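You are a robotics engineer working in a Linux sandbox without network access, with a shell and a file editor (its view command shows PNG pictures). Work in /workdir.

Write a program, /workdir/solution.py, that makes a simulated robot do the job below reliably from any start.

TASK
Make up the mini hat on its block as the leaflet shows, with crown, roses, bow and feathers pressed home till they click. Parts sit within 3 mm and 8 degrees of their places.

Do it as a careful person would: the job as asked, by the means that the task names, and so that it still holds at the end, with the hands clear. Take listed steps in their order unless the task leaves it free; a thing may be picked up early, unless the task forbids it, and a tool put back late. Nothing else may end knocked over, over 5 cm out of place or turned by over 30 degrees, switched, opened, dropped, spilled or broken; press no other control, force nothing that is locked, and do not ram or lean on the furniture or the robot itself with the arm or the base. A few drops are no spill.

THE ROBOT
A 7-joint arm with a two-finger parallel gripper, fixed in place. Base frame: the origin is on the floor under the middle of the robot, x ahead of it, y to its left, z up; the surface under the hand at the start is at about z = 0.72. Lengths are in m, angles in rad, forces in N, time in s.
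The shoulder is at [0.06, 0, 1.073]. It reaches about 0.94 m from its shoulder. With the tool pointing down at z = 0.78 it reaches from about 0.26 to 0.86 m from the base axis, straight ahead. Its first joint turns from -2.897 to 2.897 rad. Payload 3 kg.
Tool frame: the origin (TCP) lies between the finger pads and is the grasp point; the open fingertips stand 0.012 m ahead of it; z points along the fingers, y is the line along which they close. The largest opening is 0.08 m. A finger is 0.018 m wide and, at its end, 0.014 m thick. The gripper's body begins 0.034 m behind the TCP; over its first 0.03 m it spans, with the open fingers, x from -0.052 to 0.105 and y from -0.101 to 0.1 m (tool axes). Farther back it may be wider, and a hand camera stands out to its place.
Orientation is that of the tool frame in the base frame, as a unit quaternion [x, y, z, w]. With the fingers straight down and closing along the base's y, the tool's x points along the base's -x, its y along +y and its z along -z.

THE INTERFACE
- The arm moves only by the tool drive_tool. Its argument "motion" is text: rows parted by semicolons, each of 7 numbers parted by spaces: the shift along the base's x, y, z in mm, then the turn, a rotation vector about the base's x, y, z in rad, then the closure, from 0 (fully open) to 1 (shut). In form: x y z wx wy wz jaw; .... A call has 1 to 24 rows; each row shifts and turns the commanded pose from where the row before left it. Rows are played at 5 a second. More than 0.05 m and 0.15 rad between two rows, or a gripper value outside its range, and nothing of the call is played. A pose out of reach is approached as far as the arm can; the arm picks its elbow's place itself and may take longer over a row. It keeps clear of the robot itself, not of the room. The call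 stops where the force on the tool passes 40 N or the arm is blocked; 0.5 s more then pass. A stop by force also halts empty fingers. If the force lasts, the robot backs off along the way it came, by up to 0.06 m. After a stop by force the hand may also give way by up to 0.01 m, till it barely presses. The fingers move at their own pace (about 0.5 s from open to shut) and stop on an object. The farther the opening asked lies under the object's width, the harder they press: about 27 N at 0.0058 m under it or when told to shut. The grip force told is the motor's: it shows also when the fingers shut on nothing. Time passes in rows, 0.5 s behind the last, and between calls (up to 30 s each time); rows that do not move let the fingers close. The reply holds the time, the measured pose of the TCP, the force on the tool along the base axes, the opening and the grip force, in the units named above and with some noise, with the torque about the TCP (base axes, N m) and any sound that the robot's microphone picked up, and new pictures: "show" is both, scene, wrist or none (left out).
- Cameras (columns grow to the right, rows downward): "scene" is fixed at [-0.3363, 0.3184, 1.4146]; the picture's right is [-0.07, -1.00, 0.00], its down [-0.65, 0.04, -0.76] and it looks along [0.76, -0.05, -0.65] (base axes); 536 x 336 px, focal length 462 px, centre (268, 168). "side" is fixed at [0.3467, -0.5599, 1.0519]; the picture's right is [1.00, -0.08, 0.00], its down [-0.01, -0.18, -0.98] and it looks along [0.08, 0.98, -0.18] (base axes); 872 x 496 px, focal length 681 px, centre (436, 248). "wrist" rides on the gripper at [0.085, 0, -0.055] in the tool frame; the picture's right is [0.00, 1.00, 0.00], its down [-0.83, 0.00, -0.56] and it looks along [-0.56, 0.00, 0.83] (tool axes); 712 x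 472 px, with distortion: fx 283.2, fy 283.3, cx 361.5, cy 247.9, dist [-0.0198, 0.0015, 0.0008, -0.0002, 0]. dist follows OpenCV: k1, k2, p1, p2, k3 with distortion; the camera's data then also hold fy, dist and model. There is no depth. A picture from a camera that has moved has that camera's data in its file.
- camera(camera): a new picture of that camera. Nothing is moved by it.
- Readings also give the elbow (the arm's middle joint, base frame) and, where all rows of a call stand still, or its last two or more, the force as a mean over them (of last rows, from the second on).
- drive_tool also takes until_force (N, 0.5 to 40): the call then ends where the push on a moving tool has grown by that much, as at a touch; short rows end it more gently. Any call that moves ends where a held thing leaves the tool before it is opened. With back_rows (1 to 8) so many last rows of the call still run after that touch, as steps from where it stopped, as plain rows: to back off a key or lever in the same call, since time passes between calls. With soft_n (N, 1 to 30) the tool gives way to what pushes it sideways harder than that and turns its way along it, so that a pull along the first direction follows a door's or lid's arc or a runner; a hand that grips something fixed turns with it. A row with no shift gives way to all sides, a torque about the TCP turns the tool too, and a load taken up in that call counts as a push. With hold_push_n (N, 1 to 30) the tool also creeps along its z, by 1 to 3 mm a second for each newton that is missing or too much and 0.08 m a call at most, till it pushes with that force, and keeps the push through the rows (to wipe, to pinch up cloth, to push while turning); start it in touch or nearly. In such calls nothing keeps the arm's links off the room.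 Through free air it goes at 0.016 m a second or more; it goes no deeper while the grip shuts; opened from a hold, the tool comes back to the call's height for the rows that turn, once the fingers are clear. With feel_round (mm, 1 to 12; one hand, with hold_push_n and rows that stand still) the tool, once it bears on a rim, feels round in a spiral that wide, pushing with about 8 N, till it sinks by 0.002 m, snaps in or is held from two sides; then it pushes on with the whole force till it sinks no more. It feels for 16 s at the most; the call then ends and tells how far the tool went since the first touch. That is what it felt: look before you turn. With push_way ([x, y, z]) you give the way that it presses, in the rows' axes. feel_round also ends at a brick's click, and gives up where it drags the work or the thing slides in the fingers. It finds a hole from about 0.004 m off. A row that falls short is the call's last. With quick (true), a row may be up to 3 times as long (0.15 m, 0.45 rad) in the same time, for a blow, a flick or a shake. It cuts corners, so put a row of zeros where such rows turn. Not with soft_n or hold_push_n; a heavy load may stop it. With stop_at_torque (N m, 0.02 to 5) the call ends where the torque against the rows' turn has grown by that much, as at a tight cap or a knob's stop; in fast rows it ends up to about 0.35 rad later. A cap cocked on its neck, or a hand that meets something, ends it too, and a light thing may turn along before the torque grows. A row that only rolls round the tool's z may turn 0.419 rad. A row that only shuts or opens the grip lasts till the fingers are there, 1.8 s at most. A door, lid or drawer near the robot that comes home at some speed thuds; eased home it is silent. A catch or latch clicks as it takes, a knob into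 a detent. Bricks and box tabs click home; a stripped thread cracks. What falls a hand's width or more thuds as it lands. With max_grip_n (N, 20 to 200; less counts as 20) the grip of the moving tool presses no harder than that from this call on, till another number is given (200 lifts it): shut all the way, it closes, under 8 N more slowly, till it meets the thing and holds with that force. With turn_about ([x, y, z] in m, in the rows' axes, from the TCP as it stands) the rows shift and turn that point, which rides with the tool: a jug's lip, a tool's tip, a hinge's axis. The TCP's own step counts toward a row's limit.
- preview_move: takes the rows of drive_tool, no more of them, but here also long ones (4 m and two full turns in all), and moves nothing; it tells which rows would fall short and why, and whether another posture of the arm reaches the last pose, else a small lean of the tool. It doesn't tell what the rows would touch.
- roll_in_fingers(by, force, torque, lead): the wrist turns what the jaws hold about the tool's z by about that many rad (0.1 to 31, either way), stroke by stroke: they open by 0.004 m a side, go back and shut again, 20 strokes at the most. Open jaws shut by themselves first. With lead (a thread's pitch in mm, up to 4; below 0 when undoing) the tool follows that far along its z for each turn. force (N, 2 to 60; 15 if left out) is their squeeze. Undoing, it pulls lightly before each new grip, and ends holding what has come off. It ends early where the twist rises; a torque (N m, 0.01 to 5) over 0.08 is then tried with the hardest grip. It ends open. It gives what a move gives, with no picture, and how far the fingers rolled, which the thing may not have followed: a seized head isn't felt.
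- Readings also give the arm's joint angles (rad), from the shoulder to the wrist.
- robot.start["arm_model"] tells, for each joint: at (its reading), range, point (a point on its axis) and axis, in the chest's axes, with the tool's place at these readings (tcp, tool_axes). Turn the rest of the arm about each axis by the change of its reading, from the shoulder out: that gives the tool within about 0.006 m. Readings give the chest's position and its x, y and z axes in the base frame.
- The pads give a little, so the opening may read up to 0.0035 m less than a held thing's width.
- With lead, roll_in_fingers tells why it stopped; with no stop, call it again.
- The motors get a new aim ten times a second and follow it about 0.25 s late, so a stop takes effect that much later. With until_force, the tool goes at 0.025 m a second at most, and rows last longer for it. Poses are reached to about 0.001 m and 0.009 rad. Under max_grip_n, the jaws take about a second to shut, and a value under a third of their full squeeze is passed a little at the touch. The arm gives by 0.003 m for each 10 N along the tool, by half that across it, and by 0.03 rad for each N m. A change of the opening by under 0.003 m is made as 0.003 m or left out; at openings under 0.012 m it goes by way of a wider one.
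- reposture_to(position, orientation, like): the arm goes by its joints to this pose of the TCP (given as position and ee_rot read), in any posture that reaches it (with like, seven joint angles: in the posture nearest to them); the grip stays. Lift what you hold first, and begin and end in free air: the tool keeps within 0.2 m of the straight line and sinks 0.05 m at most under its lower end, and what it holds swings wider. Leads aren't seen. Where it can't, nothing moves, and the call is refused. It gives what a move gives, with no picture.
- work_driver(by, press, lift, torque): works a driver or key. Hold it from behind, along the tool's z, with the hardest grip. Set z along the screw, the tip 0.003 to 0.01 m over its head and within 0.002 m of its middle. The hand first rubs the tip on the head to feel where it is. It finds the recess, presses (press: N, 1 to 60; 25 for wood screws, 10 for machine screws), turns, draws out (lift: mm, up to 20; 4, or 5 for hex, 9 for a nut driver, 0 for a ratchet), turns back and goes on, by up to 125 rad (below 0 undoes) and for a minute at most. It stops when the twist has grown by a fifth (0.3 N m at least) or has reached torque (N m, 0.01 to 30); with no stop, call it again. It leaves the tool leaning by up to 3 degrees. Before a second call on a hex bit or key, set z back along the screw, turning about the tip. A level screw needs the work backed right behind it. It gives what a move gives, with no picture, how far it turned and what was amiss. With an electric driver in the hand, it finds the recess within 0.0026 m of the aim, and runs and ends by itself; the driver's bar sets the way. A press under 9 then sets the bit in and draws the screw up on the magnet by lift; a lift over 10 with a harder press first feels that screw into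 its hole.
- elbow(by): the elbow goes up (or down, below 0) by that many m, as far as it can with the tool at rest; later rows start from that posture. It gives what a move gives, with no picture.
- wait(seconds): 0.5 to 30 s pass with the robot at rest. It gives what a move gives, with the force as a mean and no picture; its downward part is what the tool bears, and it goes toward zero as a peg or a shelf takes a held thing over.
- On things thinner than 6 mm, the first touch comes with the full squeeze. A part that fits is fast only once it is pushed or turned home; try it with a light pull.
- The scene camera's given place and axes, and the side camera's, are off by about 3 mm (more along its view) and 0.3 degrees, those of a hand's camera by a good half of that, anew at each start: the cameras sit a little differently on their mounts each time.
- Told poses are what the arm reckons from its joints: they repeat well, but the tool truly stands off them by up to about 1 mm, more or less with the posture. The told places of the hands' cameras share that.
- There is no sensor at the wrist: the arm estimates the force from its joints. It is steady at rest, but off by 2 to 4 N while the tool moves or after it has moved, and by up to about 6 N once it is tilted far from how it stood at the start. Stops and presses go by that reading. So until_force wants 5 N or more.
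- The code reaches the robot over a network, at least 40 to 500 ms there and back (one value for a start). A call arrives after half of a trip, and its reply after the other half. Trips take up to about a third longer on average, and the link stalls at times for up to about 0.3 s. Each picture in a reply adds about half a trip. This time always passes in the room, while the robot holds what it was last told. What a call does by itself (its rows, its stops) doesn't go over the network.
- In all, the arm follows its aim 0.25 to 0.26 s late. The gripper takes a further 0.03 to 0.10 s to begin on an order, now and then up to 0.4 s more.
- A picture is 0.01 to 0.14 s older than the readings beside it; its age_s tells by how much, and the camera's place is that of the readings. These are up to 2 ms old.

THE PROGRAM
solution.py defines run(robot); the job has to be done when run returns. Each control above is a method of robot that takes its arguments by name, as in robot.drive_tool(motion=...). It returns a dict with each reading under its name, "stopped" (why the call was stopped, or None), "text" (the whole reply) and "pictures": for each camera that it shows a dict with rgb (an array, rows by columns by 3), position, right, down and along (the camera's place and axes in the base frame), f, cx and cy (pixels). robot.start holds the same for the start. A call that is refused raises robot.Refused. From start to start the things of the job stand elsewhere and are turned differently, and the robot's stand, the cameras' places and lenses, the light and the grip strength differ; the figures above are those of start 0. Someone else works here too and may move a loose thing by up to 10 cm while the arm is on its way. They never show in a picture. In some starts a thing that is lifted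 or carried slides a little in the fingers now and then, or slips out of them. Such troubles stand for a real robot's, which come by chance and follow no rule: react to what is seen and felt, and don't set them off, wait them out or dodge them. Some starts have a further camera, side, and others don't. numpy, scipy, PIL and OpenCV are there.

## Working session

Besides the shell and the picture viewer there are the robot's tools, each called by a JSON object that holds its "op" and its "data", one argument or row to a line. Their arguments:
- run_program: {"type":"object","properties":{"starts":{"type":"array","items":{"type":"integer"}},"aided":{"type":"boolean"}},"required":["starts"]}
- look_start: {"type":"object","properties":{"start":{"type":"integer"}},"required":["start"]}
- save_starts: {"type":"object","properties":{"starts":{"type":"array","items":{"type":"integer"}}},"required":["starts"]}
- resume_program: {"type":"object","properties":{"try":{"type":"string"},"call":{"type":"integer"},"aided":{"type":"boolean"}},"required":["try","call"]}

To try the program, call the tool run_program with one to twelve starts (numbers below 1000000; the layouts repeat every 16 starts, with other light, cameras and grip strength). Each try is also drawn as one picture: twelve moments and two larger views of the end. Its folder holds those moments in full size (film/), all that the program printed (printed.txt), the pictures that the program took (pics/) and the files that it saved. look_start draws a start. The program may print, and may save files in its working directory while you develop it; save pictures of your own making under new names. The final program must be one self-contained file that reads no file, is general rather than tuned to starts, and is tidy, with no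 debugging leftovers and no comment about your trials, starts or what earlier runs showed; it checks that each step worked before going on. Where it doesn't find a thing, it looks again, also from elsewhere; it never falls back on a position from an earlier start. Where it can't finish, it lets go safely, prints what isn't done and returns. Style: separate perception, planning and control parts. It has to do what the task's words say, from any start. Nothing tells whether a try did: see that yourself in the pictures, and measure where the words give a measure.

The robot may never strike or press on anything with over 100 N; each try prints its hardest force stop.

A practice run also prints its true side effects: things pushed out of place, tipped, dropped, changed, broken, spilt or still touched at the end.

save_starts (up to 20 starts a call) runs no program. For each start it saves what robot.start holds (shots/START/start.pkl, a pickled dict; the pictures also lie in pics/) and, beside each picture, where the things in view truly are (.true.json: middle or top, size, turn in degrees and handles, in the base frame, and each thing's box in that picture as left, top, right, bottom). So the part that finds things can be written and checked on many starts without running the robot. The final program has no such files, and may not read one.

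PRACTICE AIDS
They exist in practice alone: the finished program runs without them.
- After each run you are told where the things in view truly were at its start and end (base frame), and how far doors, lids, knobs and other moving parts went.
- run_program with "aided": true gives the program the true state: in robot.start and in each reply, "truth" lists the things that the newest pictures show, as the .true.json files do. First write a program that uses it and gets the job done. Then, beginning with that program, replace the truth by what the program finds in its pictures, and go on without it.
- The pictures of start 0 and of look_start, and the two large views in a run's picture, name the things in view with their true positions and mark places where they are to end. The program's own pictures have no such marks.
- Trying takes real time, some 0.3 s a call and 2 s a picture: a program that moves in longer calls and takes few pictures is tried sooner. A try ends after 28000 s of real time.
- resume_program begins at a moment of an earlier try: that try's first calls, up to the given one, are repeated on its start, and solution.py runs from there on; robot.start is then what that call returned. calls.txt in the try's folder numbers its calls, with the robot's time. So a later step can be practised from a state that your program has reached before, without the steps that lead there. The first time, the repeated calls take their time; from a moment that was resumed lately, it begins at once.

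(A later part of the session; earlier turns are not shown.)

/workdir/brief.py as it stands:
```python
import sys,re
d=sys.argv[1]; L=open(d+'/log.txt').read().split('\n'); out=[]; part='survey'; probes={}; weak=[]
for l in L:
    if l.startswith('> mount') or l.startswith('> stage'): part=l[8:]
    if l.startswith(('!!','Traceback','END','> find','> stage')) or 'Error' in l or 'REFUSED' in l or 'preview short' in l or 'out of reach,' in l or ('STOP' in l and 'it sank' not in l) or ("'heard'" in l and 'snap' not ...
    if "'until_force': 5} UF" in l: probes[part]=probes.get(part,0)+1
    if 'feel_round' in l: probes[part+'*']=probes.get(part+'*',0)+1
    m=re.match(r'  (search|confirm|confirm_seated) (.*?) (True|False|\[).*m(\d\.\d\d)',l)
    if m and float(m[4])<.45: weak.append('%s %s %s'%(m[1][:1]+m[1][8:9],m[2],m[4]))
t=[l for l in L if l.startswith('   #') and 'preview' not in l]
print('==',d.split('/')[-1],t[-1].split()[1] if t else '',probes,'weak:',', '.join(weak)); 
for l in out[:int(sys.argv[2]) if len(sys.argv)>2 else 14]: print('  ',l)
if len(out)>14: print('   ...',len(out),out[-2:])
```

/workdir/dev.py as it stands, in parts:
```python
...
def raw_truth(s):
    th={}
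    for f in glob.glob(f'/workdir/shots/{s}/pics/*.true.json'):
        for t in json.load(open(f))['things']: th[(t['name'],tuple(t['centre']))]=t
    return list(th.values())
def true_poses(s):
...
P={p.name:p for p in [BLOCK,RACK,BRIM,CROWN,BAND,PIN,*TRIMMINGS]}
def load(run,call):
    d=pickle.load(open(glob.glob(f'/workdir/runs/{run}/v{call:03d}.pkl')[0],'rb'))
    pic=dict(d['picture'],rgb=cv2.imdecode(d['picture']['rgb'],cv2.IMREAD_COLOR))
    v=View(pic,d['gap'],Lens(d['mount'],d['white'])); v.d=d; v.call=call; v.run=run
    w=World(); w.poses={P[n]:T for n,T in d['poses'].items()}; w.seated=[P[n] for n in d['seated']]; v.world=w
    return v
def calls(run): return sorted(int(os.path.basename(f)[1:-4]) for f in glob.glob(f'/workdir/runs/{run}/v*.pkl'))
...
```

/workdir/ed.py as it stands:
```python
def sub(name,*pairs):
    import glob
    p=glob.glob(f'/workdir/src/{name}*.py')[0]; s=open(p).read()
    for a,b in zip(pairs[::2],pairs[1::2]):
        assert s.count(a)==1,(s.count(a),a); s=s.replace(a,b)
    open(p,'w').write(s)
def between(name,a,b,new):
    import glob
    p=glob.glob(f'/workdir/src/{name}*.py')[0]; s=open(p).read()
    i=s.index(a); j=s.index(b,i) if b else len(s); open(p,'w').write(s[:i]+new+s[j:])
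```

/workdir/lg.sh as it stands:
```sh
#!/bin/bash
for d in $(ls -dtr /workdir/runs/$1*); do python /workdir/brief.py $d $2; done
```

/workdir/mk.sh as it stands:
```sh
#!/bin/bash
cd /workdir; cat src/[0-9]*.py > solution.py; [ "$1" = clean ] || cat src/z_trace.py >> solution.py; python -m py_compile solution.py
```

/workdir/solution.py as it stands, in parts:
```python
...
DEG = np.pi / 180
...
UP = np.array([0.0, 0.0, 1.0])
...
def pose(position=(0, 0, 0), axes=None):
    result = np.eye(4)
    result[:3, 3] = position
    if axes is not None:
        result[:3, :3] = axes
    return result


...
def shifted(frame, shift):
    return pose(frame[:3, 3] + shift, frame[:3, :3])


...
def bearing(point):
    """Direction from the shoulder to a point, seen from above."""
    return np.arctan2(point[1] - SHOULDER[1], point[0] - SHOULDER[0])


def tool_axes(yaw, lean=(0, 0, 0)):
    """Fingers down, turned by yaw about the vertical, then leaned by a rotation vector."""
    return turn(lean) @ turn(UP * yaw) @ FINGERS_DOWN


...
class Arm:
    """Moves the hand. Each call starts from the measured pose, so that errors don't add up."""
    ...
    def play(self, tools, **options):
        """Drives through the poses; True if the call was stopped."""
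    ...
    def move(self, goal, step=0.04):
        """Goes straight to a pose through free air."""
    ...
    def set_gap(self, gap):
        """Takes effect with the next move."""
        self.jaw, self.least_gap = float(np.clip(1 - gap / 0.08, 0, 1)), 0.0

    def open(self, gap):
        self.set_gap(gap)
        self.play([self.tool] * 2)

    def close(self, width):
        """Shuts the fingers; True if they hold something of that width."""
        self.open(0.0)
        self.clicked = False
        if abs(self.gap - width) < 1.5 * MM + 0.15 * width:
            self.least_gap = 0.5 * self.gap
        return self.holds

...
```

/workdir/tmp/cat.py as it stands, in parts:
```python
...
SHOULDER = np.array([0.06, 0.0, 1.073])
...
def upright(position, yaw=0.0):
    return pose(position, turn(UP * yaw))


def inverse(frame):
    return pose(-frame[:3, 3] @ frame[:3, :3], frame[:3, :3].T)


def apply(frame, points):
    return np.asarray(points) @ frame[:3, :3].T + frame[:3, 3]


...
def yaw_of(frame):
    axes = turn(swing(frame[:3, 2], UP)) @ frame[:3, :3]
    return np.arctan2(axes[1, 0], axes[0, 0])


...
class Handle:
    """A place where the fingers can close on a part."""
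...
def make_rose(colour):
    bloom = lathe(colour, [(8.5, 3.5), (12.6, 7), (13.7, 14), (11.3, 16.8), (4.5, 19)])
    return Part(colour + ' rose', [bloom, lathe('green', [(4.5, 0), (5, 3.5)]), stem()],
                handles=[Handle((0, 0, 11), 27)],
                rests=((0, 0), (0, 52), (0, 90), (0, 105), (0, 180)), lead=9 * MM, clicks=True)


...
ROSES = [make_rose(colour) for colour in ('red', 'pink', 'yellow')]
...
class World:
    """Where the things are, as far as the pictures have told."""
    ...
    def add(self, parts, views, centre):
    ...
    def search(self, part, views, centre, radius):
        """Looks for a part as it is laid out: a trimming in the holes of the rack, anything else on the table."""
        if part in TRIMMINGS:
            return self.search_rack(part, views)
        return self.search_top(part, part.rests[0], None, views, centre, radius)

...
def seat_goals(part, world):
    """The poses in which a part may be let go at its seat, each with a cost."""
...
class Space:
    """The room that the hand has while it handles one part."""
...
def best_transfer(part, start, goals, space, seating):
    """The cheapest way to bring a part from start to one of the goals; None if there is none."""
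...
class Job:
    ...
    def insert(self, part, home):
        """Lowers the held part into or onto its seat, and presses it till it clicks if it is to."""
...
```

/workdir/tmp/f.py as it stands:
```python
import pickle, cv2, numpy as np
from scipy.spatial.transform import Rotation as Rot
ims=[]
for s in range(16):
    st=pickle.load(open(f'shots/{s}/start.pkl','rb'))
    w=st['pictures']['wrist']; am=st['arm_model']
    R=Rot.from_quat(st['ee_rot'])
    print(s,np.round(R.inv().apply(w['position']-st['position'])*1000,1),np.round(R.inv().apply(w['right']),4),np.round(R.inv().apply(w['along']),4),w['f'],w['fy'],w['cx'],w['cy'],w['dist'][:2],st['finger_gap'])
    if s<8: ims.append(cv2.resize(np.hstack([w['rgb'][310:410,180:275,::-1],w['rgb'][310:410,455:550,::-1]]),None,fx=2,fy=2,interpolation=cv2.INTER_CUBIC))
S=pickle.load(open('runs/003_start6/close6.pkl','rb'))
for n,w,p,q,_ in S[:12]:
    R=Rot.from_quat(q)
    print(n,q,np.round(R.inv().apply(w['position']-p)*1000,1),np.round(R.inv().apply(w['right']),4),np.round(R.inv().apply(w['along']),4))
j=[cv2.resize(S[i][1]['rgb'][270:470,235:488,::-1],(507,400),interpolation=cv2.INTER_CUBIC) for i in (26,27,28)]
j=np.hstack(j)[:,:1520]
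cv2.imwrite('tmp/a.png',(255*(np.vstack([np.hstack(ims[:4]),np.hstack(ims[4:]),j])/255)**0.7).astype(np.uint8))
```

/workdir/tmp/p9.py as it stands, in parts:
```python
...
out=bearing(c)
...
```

```bash
cd /workdir && cat > tmp/e7.py <<'E'

def run(robot):
    arm=Arm(robot); rng=np.random.default_rng(1)
    def rose(T): return min([t for t in T if 'rose' in t['name']],key=lambda t:t['centre'][1])
    def look():
        arm.play([arm.tool],show='wrist'); return rose(arm.reply['truth'])
    t=rose(robot.start['truth']); c=np.array([*t['centre'][:2],.781]); out={}
    arm.set_gap(.041); arm.move(pose(c+UP*.2,tool_axes(bearing(c)))); arm.move(pose(c+UP*.05,tool_axes(bearing(c))))
    t=look()
    for rep in range(5):
      for spin in (90,45,60,75,90,105,120,135):
        yaw=(t['yaw']+spin+rng.uniform(-2,2))*DEG; yaw=bearing(c)+(yaw-bearing(c)+.8)%np.pi-.8
        sp=round((yaw/DEG-t['yaw'])%360/15)*15
        g=pose(np.array([*t['centre'][:2],.781])+np.r_[rng.normal(0,.0007,2),0],tool_axes(yaw))
        arm.move(shifted(g,UP*.03)); arm.move(g,.008); arm.close(.027); gap=arm.gap
        arm.move(shifted(g,UP*.003),.002); arm.move(g,.002); arm.open(.041); arm.move(shifted(g,UP*.03))
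        n=look(); out.setdefault(sp,[]).append((round((n['yaw']-t['yaw']+180)%360-180),round(gap*1000,1))); t=n
    for k in sorted(out): print(k,out[k])
E
cat src/[0-9]*.py tmp/e7.py > solution.py
```

```text
(no output)
```

{"op": "run_program", "data": {
  "starts": [260,264],
  "aided": true
}}

```text
start 260: the program ran to its end; ended at 446 s after 323 calls; force stops 0; side effects: none; picture: runs/062_start260/film.png
truly, at the start (base frame, m): hat block middle [0.362, 0.442, 0.749], turned 82.0 degrees; straw hat brim middle [0.155, 0.55, 0.729], turned -90.0 degrees; hat band middle [0.257, 0.692, 0.726], turned -168.0 degrees; pearl hatpin middle [0.551, 0.194, 0.725], turned -65.0 degrees; straw hat crown middle [0.287, 0.317, 0.743], turned -145.0 degrees; hat feather middle [0.542, 0.384, 0.799], turned -41.0 degrees; hat rose middle [0.464, 0.213, 0.769], turned -41.0 degrees; hat rose middle [0.458, 0.298, 0.769], turned -41.0 degrees; hat rose middle [0.419, 0.253, 0.769], turned -41.0 degrees; hat bow middle [0.503, 0.259, 0.768], turned -41.0 degrees; hat feather middle [0.587, 0.345, 0.799], turned -41.0 degrees; trimmings block middle [0.5, 0.301, 0.742], turned -41.0 degrees; mini hat leaflet middle [0.571, 0.596, 0.853], turned -45.0 degrees
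truly, at the end (base frame, m): hat block middle [0.362, 0.442, 0.749], turned 82.0 degrees; straw hat brim middle [0.155, 0.55, 0.729], turned -90.0 degrees; hat band middle [0.257, 0.692, 0.726], turned -168.0 degrees; pearl hatpin middle [0.551, 0.194, 0.725], turned -65.0 degrees; straw hat crown middle [0.287, 0.317, 0.743], turned -145.0 degrees; hat feather middle [0.542, 0.381, 0.799], turned -37.0 degrees; hat rose middle [0.473, 0.206, 0.769], turned -46.0 degrees; hat rose middle [0.462, 0.29, 0.769], turned -39.0 degrees; hat rose middle [0.426, 0.243, 0.769], turned -39.0 degrees; hat bow middle [0.51, 0.254, 0.768], turned -38.0 degrees; hat feather middle [0.589, 0.344, 0.799], turned -38.0 degrees; trimmings block middle [0.505, 0.296, 0.742], turned -38.0 degrees; mini hat leaflet middle [0.571, 0.596, 0.853], turned -45.0 degrees
45 [(1, 25.5), (0, 25.2), (0, 25.2), (1, 25.2), (0, 25.2)]
60 [(-1, 25.8), (0, 25.8), (-1, 26.1), (0, 25.8), (0, 25.8)]
75 [(-1, 25.2), (0, 25.2), (0, 25.2), (0, 25.2), (-1, 25.5)]
90 [(0, 26.1), (0, 25.8), (0, 25.8), (0, 26.1), (0, 26.1), (0, 25.8), (-2, 26.1), (0, 26.1), (-3, 25.8), (0, 25.8)]
105 [(0, 25.2), (2, 25.2), (0, 25.5), (0, 25.2), (0, 25.2)]
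120 [(0, 25.8), (0, 25.8), (0, 25.8), (0, 25.8), (2, 25.8)]
135 [(-1, 25.5), (0, 25.5), (-1, 25.5), (0, 25.5), (0, 25.2)]

start 264: the program ran to its end; ended at 415 s after 323 calls; force stops 0; side effects: none; picture: runs/062_start264/film.png
truly, at the start (base frame, m): hat block middle [0.429, 0.314, 0.749], turned -166.0 degrees; straw hat brim middle [0.212, 0.423, 0.729], turned 31.0 degrees; hat band middle [0.293, 0.715, 0.726], turned 165.0 degrees; pearl hatpin middle [0.474, 0.094, 0.725], turned -122.0 degrees; straw hat crown middle [0.342, 0.529, 0.743], turned -64.0 degrees; hat feather middle [0.66, 0.312, 0.799], turned -53.0 degrees; hat rose middle [0.549, 0.161, 0.769], turned -53.0 degrees; hat rose middle [0.561, 0.245, 0.769], turned -53.0 degrees; hat rose middle [0.513, 0.209, 0.769], turned -53.0 degrees; hat bow middle [0.597, 0.197, 0.768], turned -53.0 degrees; hat feather middle [0.697, 0.264, 0.799], turned -53.0 degrees; little balloon middle [0.039, 0.619, 0.763], turned -45.0 degrees; little balloon middle [0.081, 0.661, 0.763], turned -45.0 degrees; little balloon middle [0.124, 0.704, 0.763], turned -45.0 degrees; brass pole middle [-0.005, 0.663, 0.788], turned -45.0 degrees
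truly, at the end (base frame, m): hat block middle [0.429, 0.314, 0.749], turned -166.0 degrees; straw hat brim middle [0.212, 0.423, 0.729], turned 31.0 degrees; hat band middle [0.293, 0.715, 0.726], turned 165.0 degrees; pearl hatpin middle [0.474, 0.094, 0.725], turned -122.0 degrees; straw hat crown middle [0.342, 0.529, 0.743], turned -64.0 degrees; hat feather middle [0.663, 0.316, 0.799], turned -53.0 degrees; hat rose middle [0.55, 0.167, 0.769], turned -39.0 degrees; hat rose middle [0.563, 0.251, 0.769], turned -54.0 degrees; hat rose middle [0.515, 0.215, 0.769], turned -53.0 degrees; hat bow middle [0.598, 0.203, 0.768], turned -52.0 degrees; hat feather middle [0.699, 0.268, 0.799], turned -54.0 degrees; trimmings block middle [0.605, 0.245, 0.742], turned -53.0 degrees; mini hat leaflet middle [0.615, 0.575, 0.853], turned -45.0 degrees
45 [(0, 25.4), (0, 25.4), (0, 25.5), (6, 25.9), (1, 25.4)]
60 [(0, 26.0), (0, 26.0), (-1, 26.1), (1, 26.2), (0, 26.1)]
75 [(0, 25.4), (0, 25.5), (0, 25.5), (1, 25.5), (0, 25.4)]
90 [(0, 26.0), (0, 26.1), (0, 26.0), (1, 26.0), (0, 26.1), (2, 25.9), (1, 26.0), (0, 26.1), (0, 26.0), (0, 26.0)]
105 [(0, 25.4), (1, 25.5), (0, 25.5), (0, 25.4), (-1, 25.5)]
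120 [(1, 26.0), (2, 26.0), (0, 26.0), (0, 26.0), (0, 26.1)]
135 [(-1, 25.6), (0, 25.4), (0, 25.4), (0, 25.5), (0, 25.6)]
```

```bash
cd /workdir && cat > tmp/r3.py <<'E'
import sys; sys.path.insert(0,'/workdir')
from dev import *
for run in sorted(glob.glob('/workdir/runs/06[01]*'))+sorted(glob.glob('/workdir/runs/04[78]*'))[4:8]:
    run=os.path.basename(run); W=pickle.load(open(f'/workdir/runs/{run}/world.pkl','rb')); out=[]; done=set()
    for c in calls(run):
        d=pickle.load(open(f'/workdir/runs/{run}/v{c:03d}.pkl','rb'))
        if len(d['seated']) in (3,4,5) and len(d['seated']) not in done and not d['held']:
            done.add(len(d['seated'])); p=ROSES[len(d['seated'])-3]
            w=World(); w.poses={P[n]:T for n,T in d['poses'].items()}; w.seated=[P[n] for n in d['seated']]; w.clutter=W['clutter']
            r=[]
            for spins in (range(0,360,15),range(15,360,30)):
                p.handles[0].spins=spins; t=best_transfer(p,w.poses[p],seat_goals(p,w),Space(w,p),True); r.append(t.cost)
            out.append('%.2f->%.2f'%tuple(r))
    print(run,out)
E
python tmp/r3.py
```

```text
060_start256 ['1.73->1.76', '0.87->1.00', '0.68->0.68']
060_start257 ['0.48->0.48', '0.46->0.60', '0.51->0.51']
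060_start258 ['0.57->0.57', '0.48->0.61', '0.57->0.57']
060_start259 ['0.54->0.54', '0.49->0.63', '0.80->0.95']
060_start260 ['0.52->0.52', '0.48->0.62', '0.53->0.53']
060_start261 ['0.56->0.56', '0.50->0.63', '0.52->0.52']
061_start262 ['1.21->1.21', '0.68->0.81', '0.63->0.63']
061_start263 ['0.49->0.49', '0.47->0.60', '0.51->0.51']
061_start264 ['0.53->0.53', '0.49->0.62', '0.51->0.51']
061_start265 ['0.47->0.47', '0.46->0.60', '0.46->0.46']
061_start266 ['1.41->1.41', '0.71->0.84', '0.85->0.85']
061_start267 ['0.51->0.51', '0.48->0.61', '0.51->0.51']
047_start212 ['0.51->0.51', '0.47->0.61', '0.52->0.52']
047_start213 ['0.55->0.55', '0.49->0.62', '0.51->0.51']
048_start214 ['1.26->1.26', '0.70->0.84', '0.64->0.64']
048_start215 ['0.49->0.49', '0.47->0.60', '0.51->0.51']
```

```bash
cd /workdir && python - <<'E'
from ed import *
sub('10',"                handles=[Handle((0, 0, 11), 27)],\n","                handles=[Handle((0, 0, 11), 27, range(15, 360, 30))],   # the flats of a twelve-sided bloom\n")
E
./mk.sh
```

```text
(no output)
```

{"op": "run_program", "data": {
  "starts": [268,269,270,271,276,280]
}}

```text
start 268: the program ran to its end; ended at 623 s after 341 calls; force stops 0; side effects: none; picture: runs/063_start268/film.png
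truly, at the start (base frame, m): hat block middle [0.468, 0.465, 0.749], turned -92.0 degrees; straw hat brim middle [0.556, 0.719, 0.729], turned -8.0 degrees; hat band middle [0.636, 0.472, 0.726], turned -19.0 degrees; pearl hatpin middle [0.64, 0.316, 0.725], turned 160.0 degrees; straw hat crown middle [0.375, 0.61, 0.743], turned 63.0 degrees; hat feather middle [0.573, 0.2, 0.799], turned -108.0 degrees; hat rose middle [0.385, 0.204, 0.769], turned -108.0 degrees; hat rose middle [0.461, 0.243, 0.769], turned -108.0 degrees; hat rose middle [0.404, 0.261, 0.769], turned -108.0 degrees; hat bow middle [0.442, 0.186, 0.768], turned -108.0 degrees; hat feather middle [0.555, 0.143, 0.799], turned -108.0 degrees; trimmings block middle [0.48, 0.206, 0.742], turned -108.0 degrees
truly, at the end (base frame, m): hat block middle [0.468, 0.465, 0.749], turned -92.0 degrees; straw hat brim middle [0.468, 0.464, 0.757], turned 35.0 degrees; hat band middle [0.468, 0.465, 0.759], turned 1.0 degrees; pearl hatpin middle [0.469, 0.465, 0.79], turned -159.0 degrees; straw hat crown middle [0.468, 0.464, 0.775], turned 24.0 degrees; hat feather middle [0.492, 0.517, 0.798], turned 35.0 degrees; hat rose middle [0.435, 0.424, 0.767], turned 34.0 degrees; hat rose middle [0.478, 0.413, 0.767], turned 35.0 degrees; hat rose middle [0.514, 0.438, 0.767], turned 35.0 degrees; hat bow middle [0.517, 0.482, 0.766], turned -145.0 degrees; hat feather middle [0.422, 0.468, 0.798], turned 35.0 degrees; trimmings block middle [0.48, 0.205, 0.742], turned -108.0 degrees; mini hat leaflet middle [0.794, 0.377, 0.853], turned -92.0 degrees
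The hat is made up.

start 269: the program ran to its end; ended at 517 s after 346 calls; force stops 0; side effects: none; picture: runs/063_start269/film.png
truly, at the start (base frame, m): hat block middle [0.529, 0.336, 0.749], turned 113.0 degrees; straw hat brim middle [0.273, 0.527, 0.729], turned 136.0 degrees; hat band middle [0.393, 0.62, 0.726], turned -99.0 degrees; pearl hatpin middle [0.799, 0.259, 0.725], turned -156.0 degrees; straw hat crown middle [0.646, 0.394, 0.743], turned 141.0 degrees; hat feather middle [0.709, 0.276, 0.799], turned -39.0 degrees; hat rose middle [0.637, 0.104, 0.769], turned -39.0 degrees; hat rose middle [0.628, 0.188, 0.769], turned -39.0 degrees; hat rose middle [0.59, 0.141, 0.769], turned -39.0 degrees; hat bow middle [0.674, 0.15, 0.768], turned -39.0 degrees; hat feather middle [0.756, 0.239, 0.799], turned -39.0 degrees; trimmings block middle [0.67, 0.192, 0.742], turned -39.0 degrees
truly, at the end (base frame, m): hat block middle [0.529, 0.336, 0.749], turned 113.0 degrees; straw hat brim middle [0.529, 0.336, 0.757], turned 35.0 degrees; hat band middle [0.529, 0.336, 0.759], turned -124.0 degrees; pearl hatpin middle [0.529, 0.336, 0.79], turned -147.0 degrees; straw hat crown middle [0.529, 0.336, 0.775], turned 86.0 degrees; hat feather middle [0.552, 0.389, 0.798], turned 35.0 degrees; hat rose middle [0.495, 0.296, 0.767], turned 35.0 degrees; hat rose middle [0.538, 0.284, 0.767], turned 35.0 degrees; hat rose middle [0.574, 0.31, 0.767], turned 35.0 degrees; hat bow middle [0.577, 0.354, 0.766], turned -145.0 degrees; hat feather middle [0.482, 0.34, 0.798], turned 36.0 degrees; trimmings block middle [0.67, 0.192, 0.742], turned -39.0 degrees; mini hat leaflet middle [0.685, 0.572, 0.853], turned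 -45.0 degrees
The hat is made up.

start 270: the program ran to its end; ended at 445 s after 303 calls; force stops 0; side effects: none; picture: runs/063_start270/film.png
truly, at the start (base frame, m): hat block middle [0.582, 0.368, 0.749], turned -116.0 degrees; straw hat brim middle [0.355, 0.467, 0.729], turned -43.0 degrees; hat band middle [0.522, 0.527, 0.726], turned 48.0 degrees; pearl hatpin middle [0.816, 0.162, 0.725], turned 176.0 degrees; straw hat crown middle [0.732, 0.395, 0.743], turned 149.0 degrees; hat feather middle [0.745, 0.253, 0.799], turned -48.0 degrees; hat rose middle [0.647, 0.093, 0.769], turned -48.0 degrees; hat rose middle [0.651, 0.178, 0.769], turned -48.0 degrees; hat rose middle [0.607, 0.138, 0.769], turned -48.0 degrees; hat bow middle [0.692, 0.134, 0.768], turned -48.0 degrees; hat feather middle [0.785, 0.209, 0.799], turned -48.0 degrees; little balloon middle [0.18, 0.619, 0.763], turned -45.0 degrees; little balloon middle [0.223, 0.661, 0.763], turned -45.0 degrees; brass pole middle [0.136, 0.663, 0.788], turned -45.0 degrees; brass pole middle [0.179, 0.705, 0.788], turned -45.0 degrees; little balloon middle [0.265, 0.704, 0.763], turned -45.0 degrees
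truly, at the end (base frame, m): hat block middle [0.581, 0.368, 0.749], turned -116.0 degrees; straw hat brim middle [0.581, 0.367, 0.757], turned 6.0 degrees; hat band middle [0.581, 0.368, 0.759], turned -21.0 degrees; pearl hatpin middle [0.581, 0.368, 0.79], turned -160.0 degrees; straw hat crown middle [0.581, 0.367, 0.775], turned 126.0 degrees; hat feather middle [0.543, 0.393, 0.798], turned 6.0 degrees; hat rose middle [0.533, 0.348, 0.767], turned 6.0 degrees; hat rose middle [0.565, 0.318, 0.767], turned 6.0 degrees; hat rose middle [0.608, 0.323, 0.767], turned 6.0 degrees; hat bow middle [0.633, 0.359, 0.766], turned -175.0 degrees; hat feather middle [0.627, 0.402, 0.798], turned 6.0 degrees; trimmings block middle [0.694, 0.176, 0.742], turned -48.0 degrees; mini hat leaflet middle [0.756, 0.572, 0.853], turned -45.0 degrees
The hat is made up.

start 271: the program ran to its end; ended at 534 s after 294 calls; force stops 0; side effects: none; picture: runs/063_start271/film.png
truly, at the start (base frame, m): hat block middle [0.39, 0.35, 0.749], turned 140.0 degrees; straw hat brim middle [0.202, 0.482, 0.729], turned -122.0 degrees; hat band middle [0.22, 0.705, 0.726], turned -167.0 degrees; pearl hatpin middle [0.545, 0.435, 0.725], turned -122.0 degrees; straw hat crown middle [0.337, 0.591, 0.743], turned -47.0 degrees; hat feather middle [0.575, 0.305, 0.799], turned -59.0 degrees; hat rose middle [0.448, 0.167, 0.769], turned -59.0 degrees; hat rose middle [0.469, 0.249, 0.769], turned -59.0 degrees; hat rose middle [0.418, 0.218, 0.769], turned -59.0 degrees; hat bow middle [0.5, 0.198, 0.768], turned -59.0 degrees; hat feather middle [0.606, 0.253, 0.799], turned -59.0 degrees; trimmings block middle [0.51, 0.239, 0.742], turned -59.0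 degrees
truly, at the end (base frame, m): hat block middle [0.39, 0.35, 0.749], turned 140.0 degrees; straw hat brim middle [0.39, 0.35, 0.757], turned 63.0 degrees; hat band middle [0.389, 0.349, 0.759], turned 136.0 degrees; pearl hatpin middle [0.389, 0.35, 0.79], turned -116.0 degrees; straw hat crown middle [0.39, 0.35, 0.775], turned -14.0 degrees; hat feather middle [0.347, 0.332, 0.798], turned 62.0 degrees; hat rose middle [0.378, 0.299, 0.767], turned 63.0 degrees; hat rose middle [0.421, 0.308, 0.767], turned 61.0 degrees; hat rose middle [0.441, 0.347, 0.767], turned 63.0 degrees; hat bow middle [0.425, 0.388, 0.766], turned -118.0 degrees; hat feather middle [0.386, 0.408, 0.798], turned 62.0 degrees; trimmings block middle [0.51, 0.239, 0.742], turned -59.0 degrees; mini hat leaflet middle [0.601, 0.589, 0.853], turned -43.0 degrees
The hat is made up.

start 276: the program ran to its end; ended at 491 s after 322 calls; force stops 0; side effects: none; picture: runs/063_start276/film.png
truly, at the start (base frame, m): hat block middle [0.362, 0.442, 0.749], turned 82.0 degrees; straw hat brim middle [0.155, 0.55, 0.729], turned -90.0 degrees; hat band middle [0.257, 0.692, 0.726], turned -168.0 degrees; pearl hatpin middle [0.551, 0.194, 0.725], turned -65.0 degrees; straw hat crown middle [0.287, 0.317, 0.743], turned -145.0 degrees; hat feather middle [0.542, 0.384, 0.799], turned -41.0 degrees; hat rose middle [0.464, 0.213, 0.769], turned -41.0 degrees; hat rose middle [0.458, 0.298, 0.769], turned -41.0 degrees; hat rose middle [0.419, 0.253, 0.769], turned -41.0 degrees; hat bow middle [0.503, 0.259, 0.768], turned -41.0 degrees; hat feather middle [0.587, 0.345, 0.799], turned -41.0 degrees; trimmings block middle [0.5, 0.301, 0.742], turned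 -41.0 degrees
truly, at the end (base frame, m): hat block middle [0.362, 0.442, 0.749], turned 82.0 degrees; straw hat brim middle [0.362, 0.442, 0.757], turned 27.0 degrees; hat band middle [0.362, 0.442, 0.759], turned 83.0 degrees; pearl hatpin middle [0.362, 0.442, 0.79], turned -126.0 degrees; straw hat crown middle [0.362, 0.442, 0.775], turned -88.0 degrees; hat feather middle [0.393, 0.491, 0.798], turned 27.0 degrees; hat rose middle [0.324, 0.407, 0.767], turned 25.0 degrees; hat rose middle [0.364, 0.39, 0.767], turned 27.0 degrees; hat rose middle [0.403, 0.41, 0.767], turned 27.0 degrees; hat bow middle [0.413, 0.453, 0.766], turned -152.0 degrees; hat feather middle [0.317, 0.453, 0.798], turned 27.0 degrees; trimmings block middle [0.5, 0.301, 0.742], turned -41.0 degrees; mini hat leaflet middle [0.571, 0.596, 0.853], turned -45.0 degrees
The hat is made up.

start 280: the program ran to its end; ended at 430 s after 304 calls; force stops 0; side effects: none; picture: runs/063_start280/film.png
truly, at the start (base frame, m): hat block middle [0.429, 0.314, 0.749], turned -166.0 degrees; straw hat brim middle [0.212, 0.423, 0.729], turned 31.0 degrees; hat band middle [0.293, 0.715, 0.726], turned 165.0 degrees; pearl hatpin middle [0.474, 0.094, 0.725], turned -122.0 degrees; straw hat crown middle [0.342, 0.529, 0.743], turned -64.0 degrees; hat feather middle [0.66, 0.312, 0.799], turned -53.0 degrees; hat rose middle [0.549, 0.161, 0.769], turned -53.0 degrees; hat rose middle [0.561, 0.245, 0.769], turned -53.0 degrees; hat rose middle [0.513, 0.209, 0.769], turned -53.0 degrees; hat bow middle [0.597, 0.197, 0.768], turned -53.0 degrees; hat feather middle [0.697, 0.264, 0.799], turned -53.0 degrees; trimmings block middle [0.603, 0.239,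 0.742], turned -53.0 degrees
truly, at the end (base frame, m): hat block middle [0.429, 0.314, 0.749], turned -166.0 degrees; straw hat brim middle [0.429, 0.314, 0.757], turned 42.0 degrees; hat band middle [0.428, 0.314, 0.759], turned 88.0 degrees; pearl hatpin middle [0.429, 0.314, 0.79], turned -142.0 degrees; straw hat crown middle [0.429, 0.314, 0.775], turned -142.0 degrees; hat feather middle [0.382, 0.313, 0.798], turned 42.0 degrees; hat rose middle [0.4, 0.271, 0.767], turned 42.0 degrees; hat rose middle [0.444, 0.264, 0.767], turned 42.0 degrees; hat rose middle [0.476, 0.294, 0.767], turned 42.0 degrees; hat bow middle [0.475, 0.338, 0.766], turned -139.0 degrees; hat feather middle [0.446, 0.37, 0.798], turned 41.0 degrees; trimmings block middle [0.602, 0.24, 0.742], turned -53.0 degrees; mini hat leaflet middle [0.615, 0.575, 0.853], turned -45.0 degrees
The hat is made up.
```

```bash
cd /workdir && ./lg.sh 063
```

```text
== 063_start280 430s {'bow': 4} weak: 
   > stage pin
   !! The hat is made up.
   END cpu 43s views 61 calls 304
== 063_start270 445s {'bow': 5} weak: c right feather 0.36, cs right feather 0.44, cs pin 0.40
   > stage pin
   !! The hat is made up.
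   END cpu 49s views 61 calls 303
== 063_start269 517s {'pink rose': 1} weak: s pin 0.40, s pin 0.34, c brim 0.06
   > find brim
   > stage pin
   !! The hat is made up.
   END cpu 55s views 72 calls 346
== 063_start276 490s {'red rose': 1, 'right feather': 1} weak: c left feather 0.29, cs right feather 0.36
   > stage pin
   !! The hat is made up.
   END cpu 43s views 67 calls 322
== 063_start271 533s {'yellow rose': 1} weak: cs pin 0.43
   > stage pin
   !! The hat is made up.
   END cpu 50s views 61 calls 294
== 063_start268 623s {'red rose': 1, 'pink rose': 1, 'yellow rose': 1, 'right feather': 1} weak: c yellow rose 0.44, c left feather 0.44, cs right feather 0.39, cs pin 0.42
   > stage brim
   > stage pin
   !! The hat is made up.
   END cpu 54s views 67 calls 341
```

```bash
cd /workdir && cat > tmp/r4.py <<'E'
import re,glob,collections,numpy as np
np.set_printoptions(precision=2,suppress=True)
R=collections.defaultdict(list)
for f in sorted(glob.glob('/workdir/runs/04[789]*/log.txt')+glob.glob('/workdir/runs/06[013]*/log.txt')):
    L=open(f).read().split('\n'); part=None
    for i,l in enumerate(L):
        if l.startswith('> insert'): part=l.split()[-1]; i0=i
        m=re.match(r'  find_hole \[\s*(\S+)\s+(\S+)',l)
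        if m and part:
            t=re.search(r'\[(\S+) (\S+) \S+ y(\S+) l(\S+)\]',L[i-1]); a=np.radians(float(t[3]))+np.arctan2(float(t[2]),float(t[1])-60)
            s=np.array([float(m[1]),float(m[2])]); x=-np.array([np.cos(a),np.sin(a)]); y=np.array([-np.sin(a),np.cos(a)])
            n=sum("'until_force': 5} UF" in k for k in L[i0:i])
            R[part].append((s@x,s@y,n,f.split('/')[-2][-3:],t[3])); part=None
for k,v in R.items():
    a=np.array([x[:3] for x in v]); print(k,len(a),'mean',a[:,:2].mean(0),'sd',a[:,:2].std(0),'misses',np.bincount(a[:,2].astype(int)))
    print('   ',[(round(x[0],1),round(x[1],1),*x[2:]) for x in v if x[2]>=1 and (k=='bow' or x[2]>1)])
E
python tmp/r4.py | sed 's/np.float64//g'; grep -A22 "> line_up bow" runs/063_start270/log.txt | cut -c1-170
```

```text
rose 108 mean [-0.02 -0.04] sd [0.46 0.38] misses [93 12  2  0  1]
    [((1.8), (-0.0), 4, '219', '47'), ((-1.1), (-0.4), 2, '236', '125'), ((-0.6), (-0.5), 2, '266', '112')]
bow 36 mean [ 0.37 -0.11] sd [0.64 0.47] misses [24  6  2  1  1  1  0  1]
    [((0.9), (-1.0), 2, '208', '15'), ((1.8), (0.8), 3, '211', '2'), ((1.1), (-1.5), 7, '214', '15'), ((0.3), (0.4), 1, '216', '7'), ((-0.2), (-0.2), 1, '217', '-37'), ((1.3), (0.1), 1, '233', '138'), ((0.4), (-0.2), 1, '256', '16'), ((1.2), (-0.4), 1, '257', '1'), ((1.3), (-1.1), 2, '260', '-25'), ((0.8), (0.5), 1, '266', '15'), ((1.3), (0.0), 5, '270', '-26'), ((1.9), (-0.9), 4, '280', '3')]
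feather 72 mean [-0.23 -0.04] sd [0.53 0.4 ] misses [62  5  3  2]
    [((1.2), (-1.2), 2, '209', '-2'), ((-0.8), (0.5), 2, '220', '150'), ((-1.2), (0.5), 3, '222', '149'), ((-1.2), (1.0), 3, '260', '149'), ((-1.5), (-0.2), 2, '262', '13')]
pin 35 mean [-0.21 -0.04] sd [0.43 0.34] misses [34  0  1]
    [((-1.2), (0.7), 2, '219', '104')]
> line_up bow
   #195 282s [691.1 134.1 831.0 y121 l0] F [-2.2, 2.2, -0.2] g11.2 q0.14    
   #196 286s [632.3 358.2 831.4 y-27 l0] F [-1.5, 1.4, -2.5] g11.2 q-0.24    
   #197 287s [630.8 358.6 803.6 y-27 l1] F [-1.9, 1.0, -3.1] g11.2 q-0.23    
   #198 288s [630.8 358.5 804.0 y-27 l1] F [-2.0, 1.1, -3.0] g11.2 q-0.23  {'show': 'wrist'}  
  held bow m0.13(s0.20 c0.40 n40) d[0.1 0.  9.9] r[-0.  -0.  -0.1]; m0.82(s0.86 c0.92 n28) d[-0.   0.   0.1] r[-0.1  0.8 -0.3]; 
  confirm brim True [580.3 368.5 747.8 y6.1 t0.1] m0.54(s0.67 c0.66 n196)  (0.1s)
> insert bow
   #199 290s [630.6 361.0 794.0 y-26 l1] F [-1.5, 2.6, -1.1] g11.2 q-0.22  {'until_force': 5}  
   #200 292s [630.9 359.6 785.0 y-26 l1] F [-1.5, 1.8, -1.6] g11.2 q-0.21  {'until_force': 5} UF 
   #201 293s [631.0 359.9 792.7 y-26 l1] F [0.0, 1.8, -1.8] g11.2 q-0.21    
   #202 294s [631.3 360.8 788.6 y-26 l1] F [-1.0, 0.2, -2.3] g11.2 q-0.21  {'until_force': 5}  
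   #203 296s [631.8 361.3 786.6 y-26 l1] F [-2.6, 0.2, -0.9] g11.2 q-0.22  {'until_force': 5} UF 
   #204 297s [631.5 361.2 794.7 y-26 l1] F [-2.1, -1.1, -0.8] g11.2 q-0.22    
   #205 298s [630.2 360.2 791.0 y-26 l1] F [-1.9, -0.3, -0.4] g11.2 q-0.22  {'until_force': 5}  
   #206 300s [630.2 360.3 785.3 y-26 l1] F [-2.4, -1.1, -1.0] g11.2 q-0.21  {'until_force': 5} UF 
   #207 301s [630.0 361.3 792.7 y-26 l1] F [-0.9, 1.2, -1.1] g11.2 q-0.21    
   #208 302s [632.1 359.7 789.0 y-26 l1] F [-2.1, -0.3, -1.6] g11.2 q-0.21  {'until_force': 5}  
   #209 304s [632.8 360.0 786.7 y-26 l1] F [-1.8, 0.6, -0.1] g11.2 q-0.21  {'until_force': 5} UF 
   #210 304s [632.8 360.4 794.0 y-26 l1] F [-1.8, 1.7, -2.2] g11.2 q-0.21    
   #211 306s [630.5 360.8 789.9 y-26 l1] F [-1.3, 3.0, -1.6] g11.2 q-0.21  {'until_force': 5}  
   #212 307s [629.9 362.1 786.4 y-26 l1] F [-2.5, -0.5, -2.4] g11.2 q-0.21  {'until_force': 5} UF 
   #213 308s [629.6 361.8 794.4 y-26 l1] F [-1.7, 0.8, -2.5] g11.2 q-0.21    
```

```bash
cd /workdir && cat > tmp/l1.py <<'E'
import sys; sys.path.insert(0,'/workdir')
from dev import *
for s in range(16):
    T=true_poses(s); L=[t for t in raw_truth(s) if 'mini hat leaflet' in t['name']]
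    W=pickle.load(open(f'/workdir/tmp/w{s}.pkl','rb'))
    yaw={5:0,9:0,6:-90,12:-90}.get(s,-45)*DEG
    F=upright((0,0,0),yaw); loc=lambda p:(apply(inverse(F),p)[:2]*100).round().astype(int)
    print(s,int(yaw/DEG),*['%s%s'%(k[:2],loc(T[k][:3,3])) for k in ('block','rack','brim','crown','band','pin')],'rackyaw %d'%((yaw_of(T['rack'])-yaw)/DEG),'leaf',L and loc(L[0]['centre']),'r',[int(100*np.linalg.norm((T[k][:3,3]-SHOULDER)[:2])) for k in ('block','rack','brim','crown','band','pin')])
E
python tmp/l1.py; tail -5 dev.py; ls tmp/*.py | tr '\n' ' '
```

```text
0 -45 bl[11 42] ra[29 56] br[-14  41] cr[15 60] ba[-21  59] pi[-8 64] rackyaw 1 leaf [] r [37, 57, 41, 57, 60, 60]
1 -45 bl[ 0 61] ra[20 60] br[-22  51] cr[ 0 44] ba[-32  72] pi[ 9 47] rackyaw -1 leaf [-4 83] r [56, 58, 53, 39, 76, 42]
2 -45 bl[-11  55] ra[ 7 56] br[-40  47] cr[-14  41] ba[-26  44] pi[-4 38] rackyaw -5 leaf [] r [53, 51, 61, 40, 49, 35]
3 -45 bl[11 52] ra[28 51] br[-23  45] cr[-7 56] ba[-4 44] pi[11 67] rackyaw 2 leaf [ 5 80] r [48, 53, 49, 52, 40, 62]
4 -45 bl[-6 57] ra[14 57] br[-28  50] cr[-2 43] ba[-31  67] pi[25 51] rackyaw 4 leaf [] r [53, 53, 55, 38, 71, 51]
5 0 bl[19 45] ra[41 55] br[-3 42] cr[25 60] ba[ 2 60] pi[30 36] rackyaw 22 leaf [] r [47, 65, 42, 62, 60, 43]
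6 -90 bl[ 2 46] ra[18 59] br[-34  48] cr[-11  63] ba[-22  66] pi[ 1 67] rackyaw 12 leaf [-4 84] r [39, 55, 54, 58, 63, 61]
7 -45 bl[-1 55] ra[25 59] br[-24  55] cr[-3 73] ba[-25  80] pi[ 9 51] rackyaw 21 leaf [] r [50, 58, 57, 68, 81, 47]
8 -45 bl[ 8 53] ra[26 60] br[-15  45] cr[-13  62] ba[-30  71] pi[25 40] rackyaw -7 leaf [] r [48, 59, 44, 59, 75, 41]
9 0 bl[ 9 65] ra[34 61] br[-10  62] cr[21 56] ba[10 53] pi[35 79] rackyaw 13 leaf [] r [65, 67, 63, 57, 53, 84]
10 -45 bl[-9 42] ra[ 6 52] br[-32  43] cr[-6 58] ba[-32  59] pi[-10  66] rackyaw -1 leaf [] r [40, 47, 52, 54, 65, 63]
11 -45 bl[ 7 54] ra[28 58] br[-14  56] cr[-28  68] ba[ 1 74] pi[24 75] rackyaw 9 leaf [] r [49, 58, 55, 71, 69, 73]
12 -90 bl[-46  47] ra[-21  48] br[-72  56] cr[-61  38] ba[-47  64] pi[-33  65] rackyaw -18 leaf [-38  79] r [61, 46, 87, 68, 74, 67]
13 -45 bl[14 61] ra[34 61] br[-18  57] cr[18 74] ba[-16  72] pi[37 75] rackyaw 6 leaf [] r [57, 63, 56, 70, 70, 78]
14 -45 bl[15 67] ra[37 61] br[-8 58] cr[24 80] ba[ 0 74] pi[45 70] rackyaw -3 leaf [] r [63, 65, 55, 77, 70, 77]
15 -45 bl[ 3 52] ra[19 53] br[-20  48] cr[-18  66] ba[-34  65] pi[ 6 69] rackyaw -14 leaf [] r [48, 50, 50, 65, 72, 64]
def desc(T): y,l=tool_angles(T); return 'r%.2f y%d t%d'%(np.linalg.norm((T[:3,3]-SHOULDER)[:2]),(y-bearing(T[:3,3]))/DEG,np.linalg.norm(l)/DEG)
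def world_of(s):
    W=pickle.load(open(f'/workdir/tmp/w{s}.pkl','rb')); w=World(); w.raised=W['raised']; w.poses={P[n]:T for n,T in true_poses(s).items()}; w.clutter=clutter_of(w.raised,w.skins())
    w.on_table=[p for k in (BLOCK,BRIM,CROWN,BAND,RACK) for p in apply(w.poses[k],k.corners)]
    return w
tmp/20_old.py tmp/40_old.py tmp/a.py tmp/alt_new.py tmp/b1.py tmp/by.py tmp/by2.py tmp/by3.py tmp/by4.py tmp/c1.py tmp/c2.py tmp/calib.py tmp/cat.py tmp/ch2.py tmp/ch3.py tmp/ch4.py tmp/chain.py tmp/col.py tmp/dr.py tmp/dr2.py tmp/dr3.py tmp/drops.py tmp/e1.py tmp/e2.py tmp/e3.py tmp/e4.py tmp/e5.py tmp/e6.py tmp/e7.py tmp/f.py tmp/f1.py tmp/f2.py tmp/f3.py tmp/fall.py tmp/fd.py tmp/fh.py tmp/fh2.py tmp/fp.py tmp/h1.py tmp/hf.py tmp/hp.py tmp/k1.py tmp/k2.py tmp/k3.py tmp/k4.py tmp/l1.py tmp/l12.py tmp/lay.py tmp/leaf.py tmp/leaf2.py tmp/lf.py tmp/ln.py tmp/ln2.py tmp/ln3.py tmp/ln4.py tmp/ln5.py tmp/ln6.py tmp/m1.py tmp/m2.py tmp/m3.py tmp/m4.py tmp/m5.py tmp/mv.py tmp/p1.py tmp/p10.py tmp/p11.py tmp/p135.py tmp/p2.py tmp/p217.py tmp/p217b.py tmp/p3.py tmp/p4.py tmp/p5.py tmp/p6.py tmp/p7.py tmp/p8.py tmp/p9.py tmp/pc.py tmp/pin.py tmp/pins.py tmp/pv.py tmp/r1.py tmp/r2.py tmp/r3.py tmp/r4.py tmp/rect.py tmp/rmax.py tmp/s1.py tmp/s2.py tmp/s3.py tmp/s4.py tmp/show.py tmp/sl.py tmp/sl2.py tmp/sl3.py tmp/sl3n.py tmp/sl4.py tmp/some.py tmp/st.py tmp/syn.py tmp/t1.py tmp/v.py 
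```

```bash
cd /workdir && for f in syn chain ch4; do echo "## $f"; cat tmp/$f.py; done; ls -la tmp/syn.py tmp/ch*.py
```

```text
## syn
import sys; sys.path.insert(0,'/workdir'); sys.path.insert(0,'/workdir/tmp')
from lay import *
def make(seed):
    rng=np.random.default_rng(seed)
    while True:
        i,j=rng.integers(16,size=2); w=world_of(i); M=frame(j)@upright((*rng.normal(0,.025,2),0))@inverse(frame(i))
        w.poses={p:M@T for p,T in w.poses.items()}; w.clutter=apply(M,w.clutter); F=M@frame(i)
        for p in (BAND,CROWN,PIN): del w.poses[p]
        for p,clear,xs in ((CROWN,.03,(-.34,.14)),(BAND,.03,(-.36,.0)),(PIN,.015,(-.15,.35))):
            for k in range(500):
                T=resting(p,p.rests[0],rng.uniform(0,6.3),apply(F,(rng.uniform(*xs),rng.uniform(-.44,-.1),0))); me=apply(T,p.skin)[:,:2]
                if cKDTree(w.skins()[:,:2]).query(me)[0].min()>clear and cKDTree(w.clutter[:,:2]).query(me)[0].min()>.02: break
            w.poses[p]=T
        r=[np.linalg.norm((T[:3,3]-SHOULDER)[:2]) for T in w.poses.values()]
        if max(r)<.874 and min(r)>.33: break
    w.on_table=[q for k in (BLOCK,BRIM,CROWN,BAND,RACK) for q in apply(w.poses[k],k.corners)]
    return w,(i,j)
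def sim(w,log):
    def route(part,t,sp):
        g=w.poses[part]@t.grip; boxes=np.vstack([hand_boxes(t.handle.width)]+[bounds(apply(inverse(t.grip),pc.corners)) for pc in part.pieces])
        try: sp.route(shifted(g,UP*.03),shifted(t.goal@t.grip,UP*max(.025,part.lead+.016)),boxes)
        except Trouble: log.append('NOROUTE '+part.name)
    def step(part,only_stage=False):
        lee=0; n=0
        while lee<.016 and n<6:
            sp=Space(w,part,(),lee)
            t=None if only_stage else best_transfer(part,w.poses[part],seat_goals(part,w),sp,True)
            if t:
                route(part,t,sp); w.poses[part]=shifted(t.goal,-UP*part.drop); w.seated.append(part)
                if t.cost>7 or lee: log.append('%s c%.0f lee%.0f'%(part.name,t.cost,lee*1e3))
                return True
            t=best_transfer(part,w.poses[part],hole_goals(part,w),sp,False) or best_transfer(part,w.poses[part],staging_goals(part,w,()),sp,False)
            if t:
                route(part,t,sp); n+=1; log.append('stage %s%s%s'%(part.name,' skew%d'%t.handle.skew if t.handle.skew else '',' lee%.0f'%(lee*1e3) if lee else '')); w.poses[part]=shifted(t.goal,-UP*.004*(part in TRIMMINGS))
                if only_stage: return True
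            else: lee+=.0025
        log.append('FAIL '+part.name+' r%.2f n%d'%(np.linalg.norm((w.poses[part][:3,3]-SHOULDER)[:2]),n)); return False
    if pin_gets_shut_in(w): log.append('early'); step(PIN,True)
    return all(step(p) for p in ORDER)
if __name__=='__main__':
    for seed in range(int(sys.argv[1]),int(sys.argv[2])):
        t0=time.time(); w,ij=make(seed); log=[]; ok=sim(w,log); print(seed,*ij,'ok' if ok else 'BAD','%.0fs'%(time.time()-t0),'; '.join(log),flush=True)
## chain
import sys; sys.path.insert(0,'/workdir'); sys.path.insert(0,'/workdir/tmp')
from st import *
def chain(w,p):
    out=[]
    for k in range(4):
        S=Space(w,p); t0=time.time()
        tr=best_transfer(p,w.poses[p],seat_goals(p,w),S,True); kind='seat'
        if not tr: tr=best_transfer(p,w.poses[p],hole_goals(p,w),S,False); kind='hole'
        if not tr: tr=best_transfer(p,w.poses[p],staging_goals(p,w,[]),S,False); kind='table'
        if not tr: return out+['NONE']
        out.append('%s(t%d c%.1f %s>%s %.0fs)'%(kind,round(tilt_of(tr.goal)/DEG),tr.cost,desc(w.poses[p]@tr.grip)[6:],desc(tr.goal@tr.grip)[6:],time.time()-t0))
        if kind=='seat': return out
        w.poses[p]=shifted(tr.goal,-UP*.003*(kind=='hole'))
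    return out+['LOOP']
if __name__=='__main__':
  if len(sys.argv)==1:
    for run,p in (('041_start2',BOW),('041_start7',P['red rose'])): print(run,*chain(world_end(run),p))
  else:
    out=pickle.load(open('tmp/drops.pkl','rb'))
    for i,o in enumerate(out):
        if i%2!=int(sys.argv[1]) or o['tilt']==0 or i in (10,30): continue
        vs=[load(o['run'],c) for c in o['views']]; v=vs[-1].world; p=P[o['name']]
        s=int(o['run'][9:]); w=world_of(s); v.clutter=w.clutter
        at=o['at'].copy(); at[2]=.74
        T=max(v.search_fallen(p,vs,at),key=Fit.merit).pose
        later=with_hat_made(w)
        for q in [BRIM,CROWN,BAND,*TRIMMINGS]:
            if q is p: break
            w.poses[q]=later.poses[q]; w.seated.append(q)
        w.poses[p]=T
        print(i,s,p.name,'t%d z%d'%(o['tilt'],o['centre'][2]*1000),*chain(w,p),flush=True)
## ch4
import sys; sys.path.insert(0,'/workdir'); sys.path.insert(0,'/workdir/tmp')
from chain import *
w=world_end('042_start2'); print(*chain(w,BOW))
w=world_end('042_start12'); vs=[load('042_start12',c) for c in calls('042_start12') if c>255][:3]; print(w.find_again(BOW,vs,np.array([.44,.18,.77])), (apply(w.poses[BOW],BOW.middle)*1000).round(1), tilt_of(w.poses[BOW])/DEG); print(*chain(w,BOW))
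-rw-r--r-- 1 agent agent 1345 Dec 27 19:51 tmp/ch2.py
-rw-r--r-- 1 agent agent  183 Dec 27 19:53 tmp/ch3.py
-rw-r--r-- 1 agent agent  393 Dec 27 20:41 tmp/ch4.py
-rw-r--r-- 1 agent agent 1590 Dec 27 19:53 tmp/chain.py
-rw-r--r-- 1 agent agent 2802 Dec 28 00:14 tmp/syn.py
```

```bash
cd /workdir && (OMP_NUM_THREADS=1 timeout 560 python tmp/syn.py 1000 1100 > tmp/s_a.txt 2>&1 & sleep 3; OMP_NUM_THREADS=1 timeout 555 python tmp/syn.py 2000 2100 > tmp/s_b.txt 2>&1; wait); cat tmp/s_a.txt tmp/s_b.txt | wc -l; grep -h "BAD\|NOROUTE\|lee\|Error" tmp/s_a.txt tmp/s_b.txt | cut -c1-200
```

```text
73
1011 5 7 ok 10s pin c8 lee0
2035 4 2 ok 9s pin c8 lee0
```

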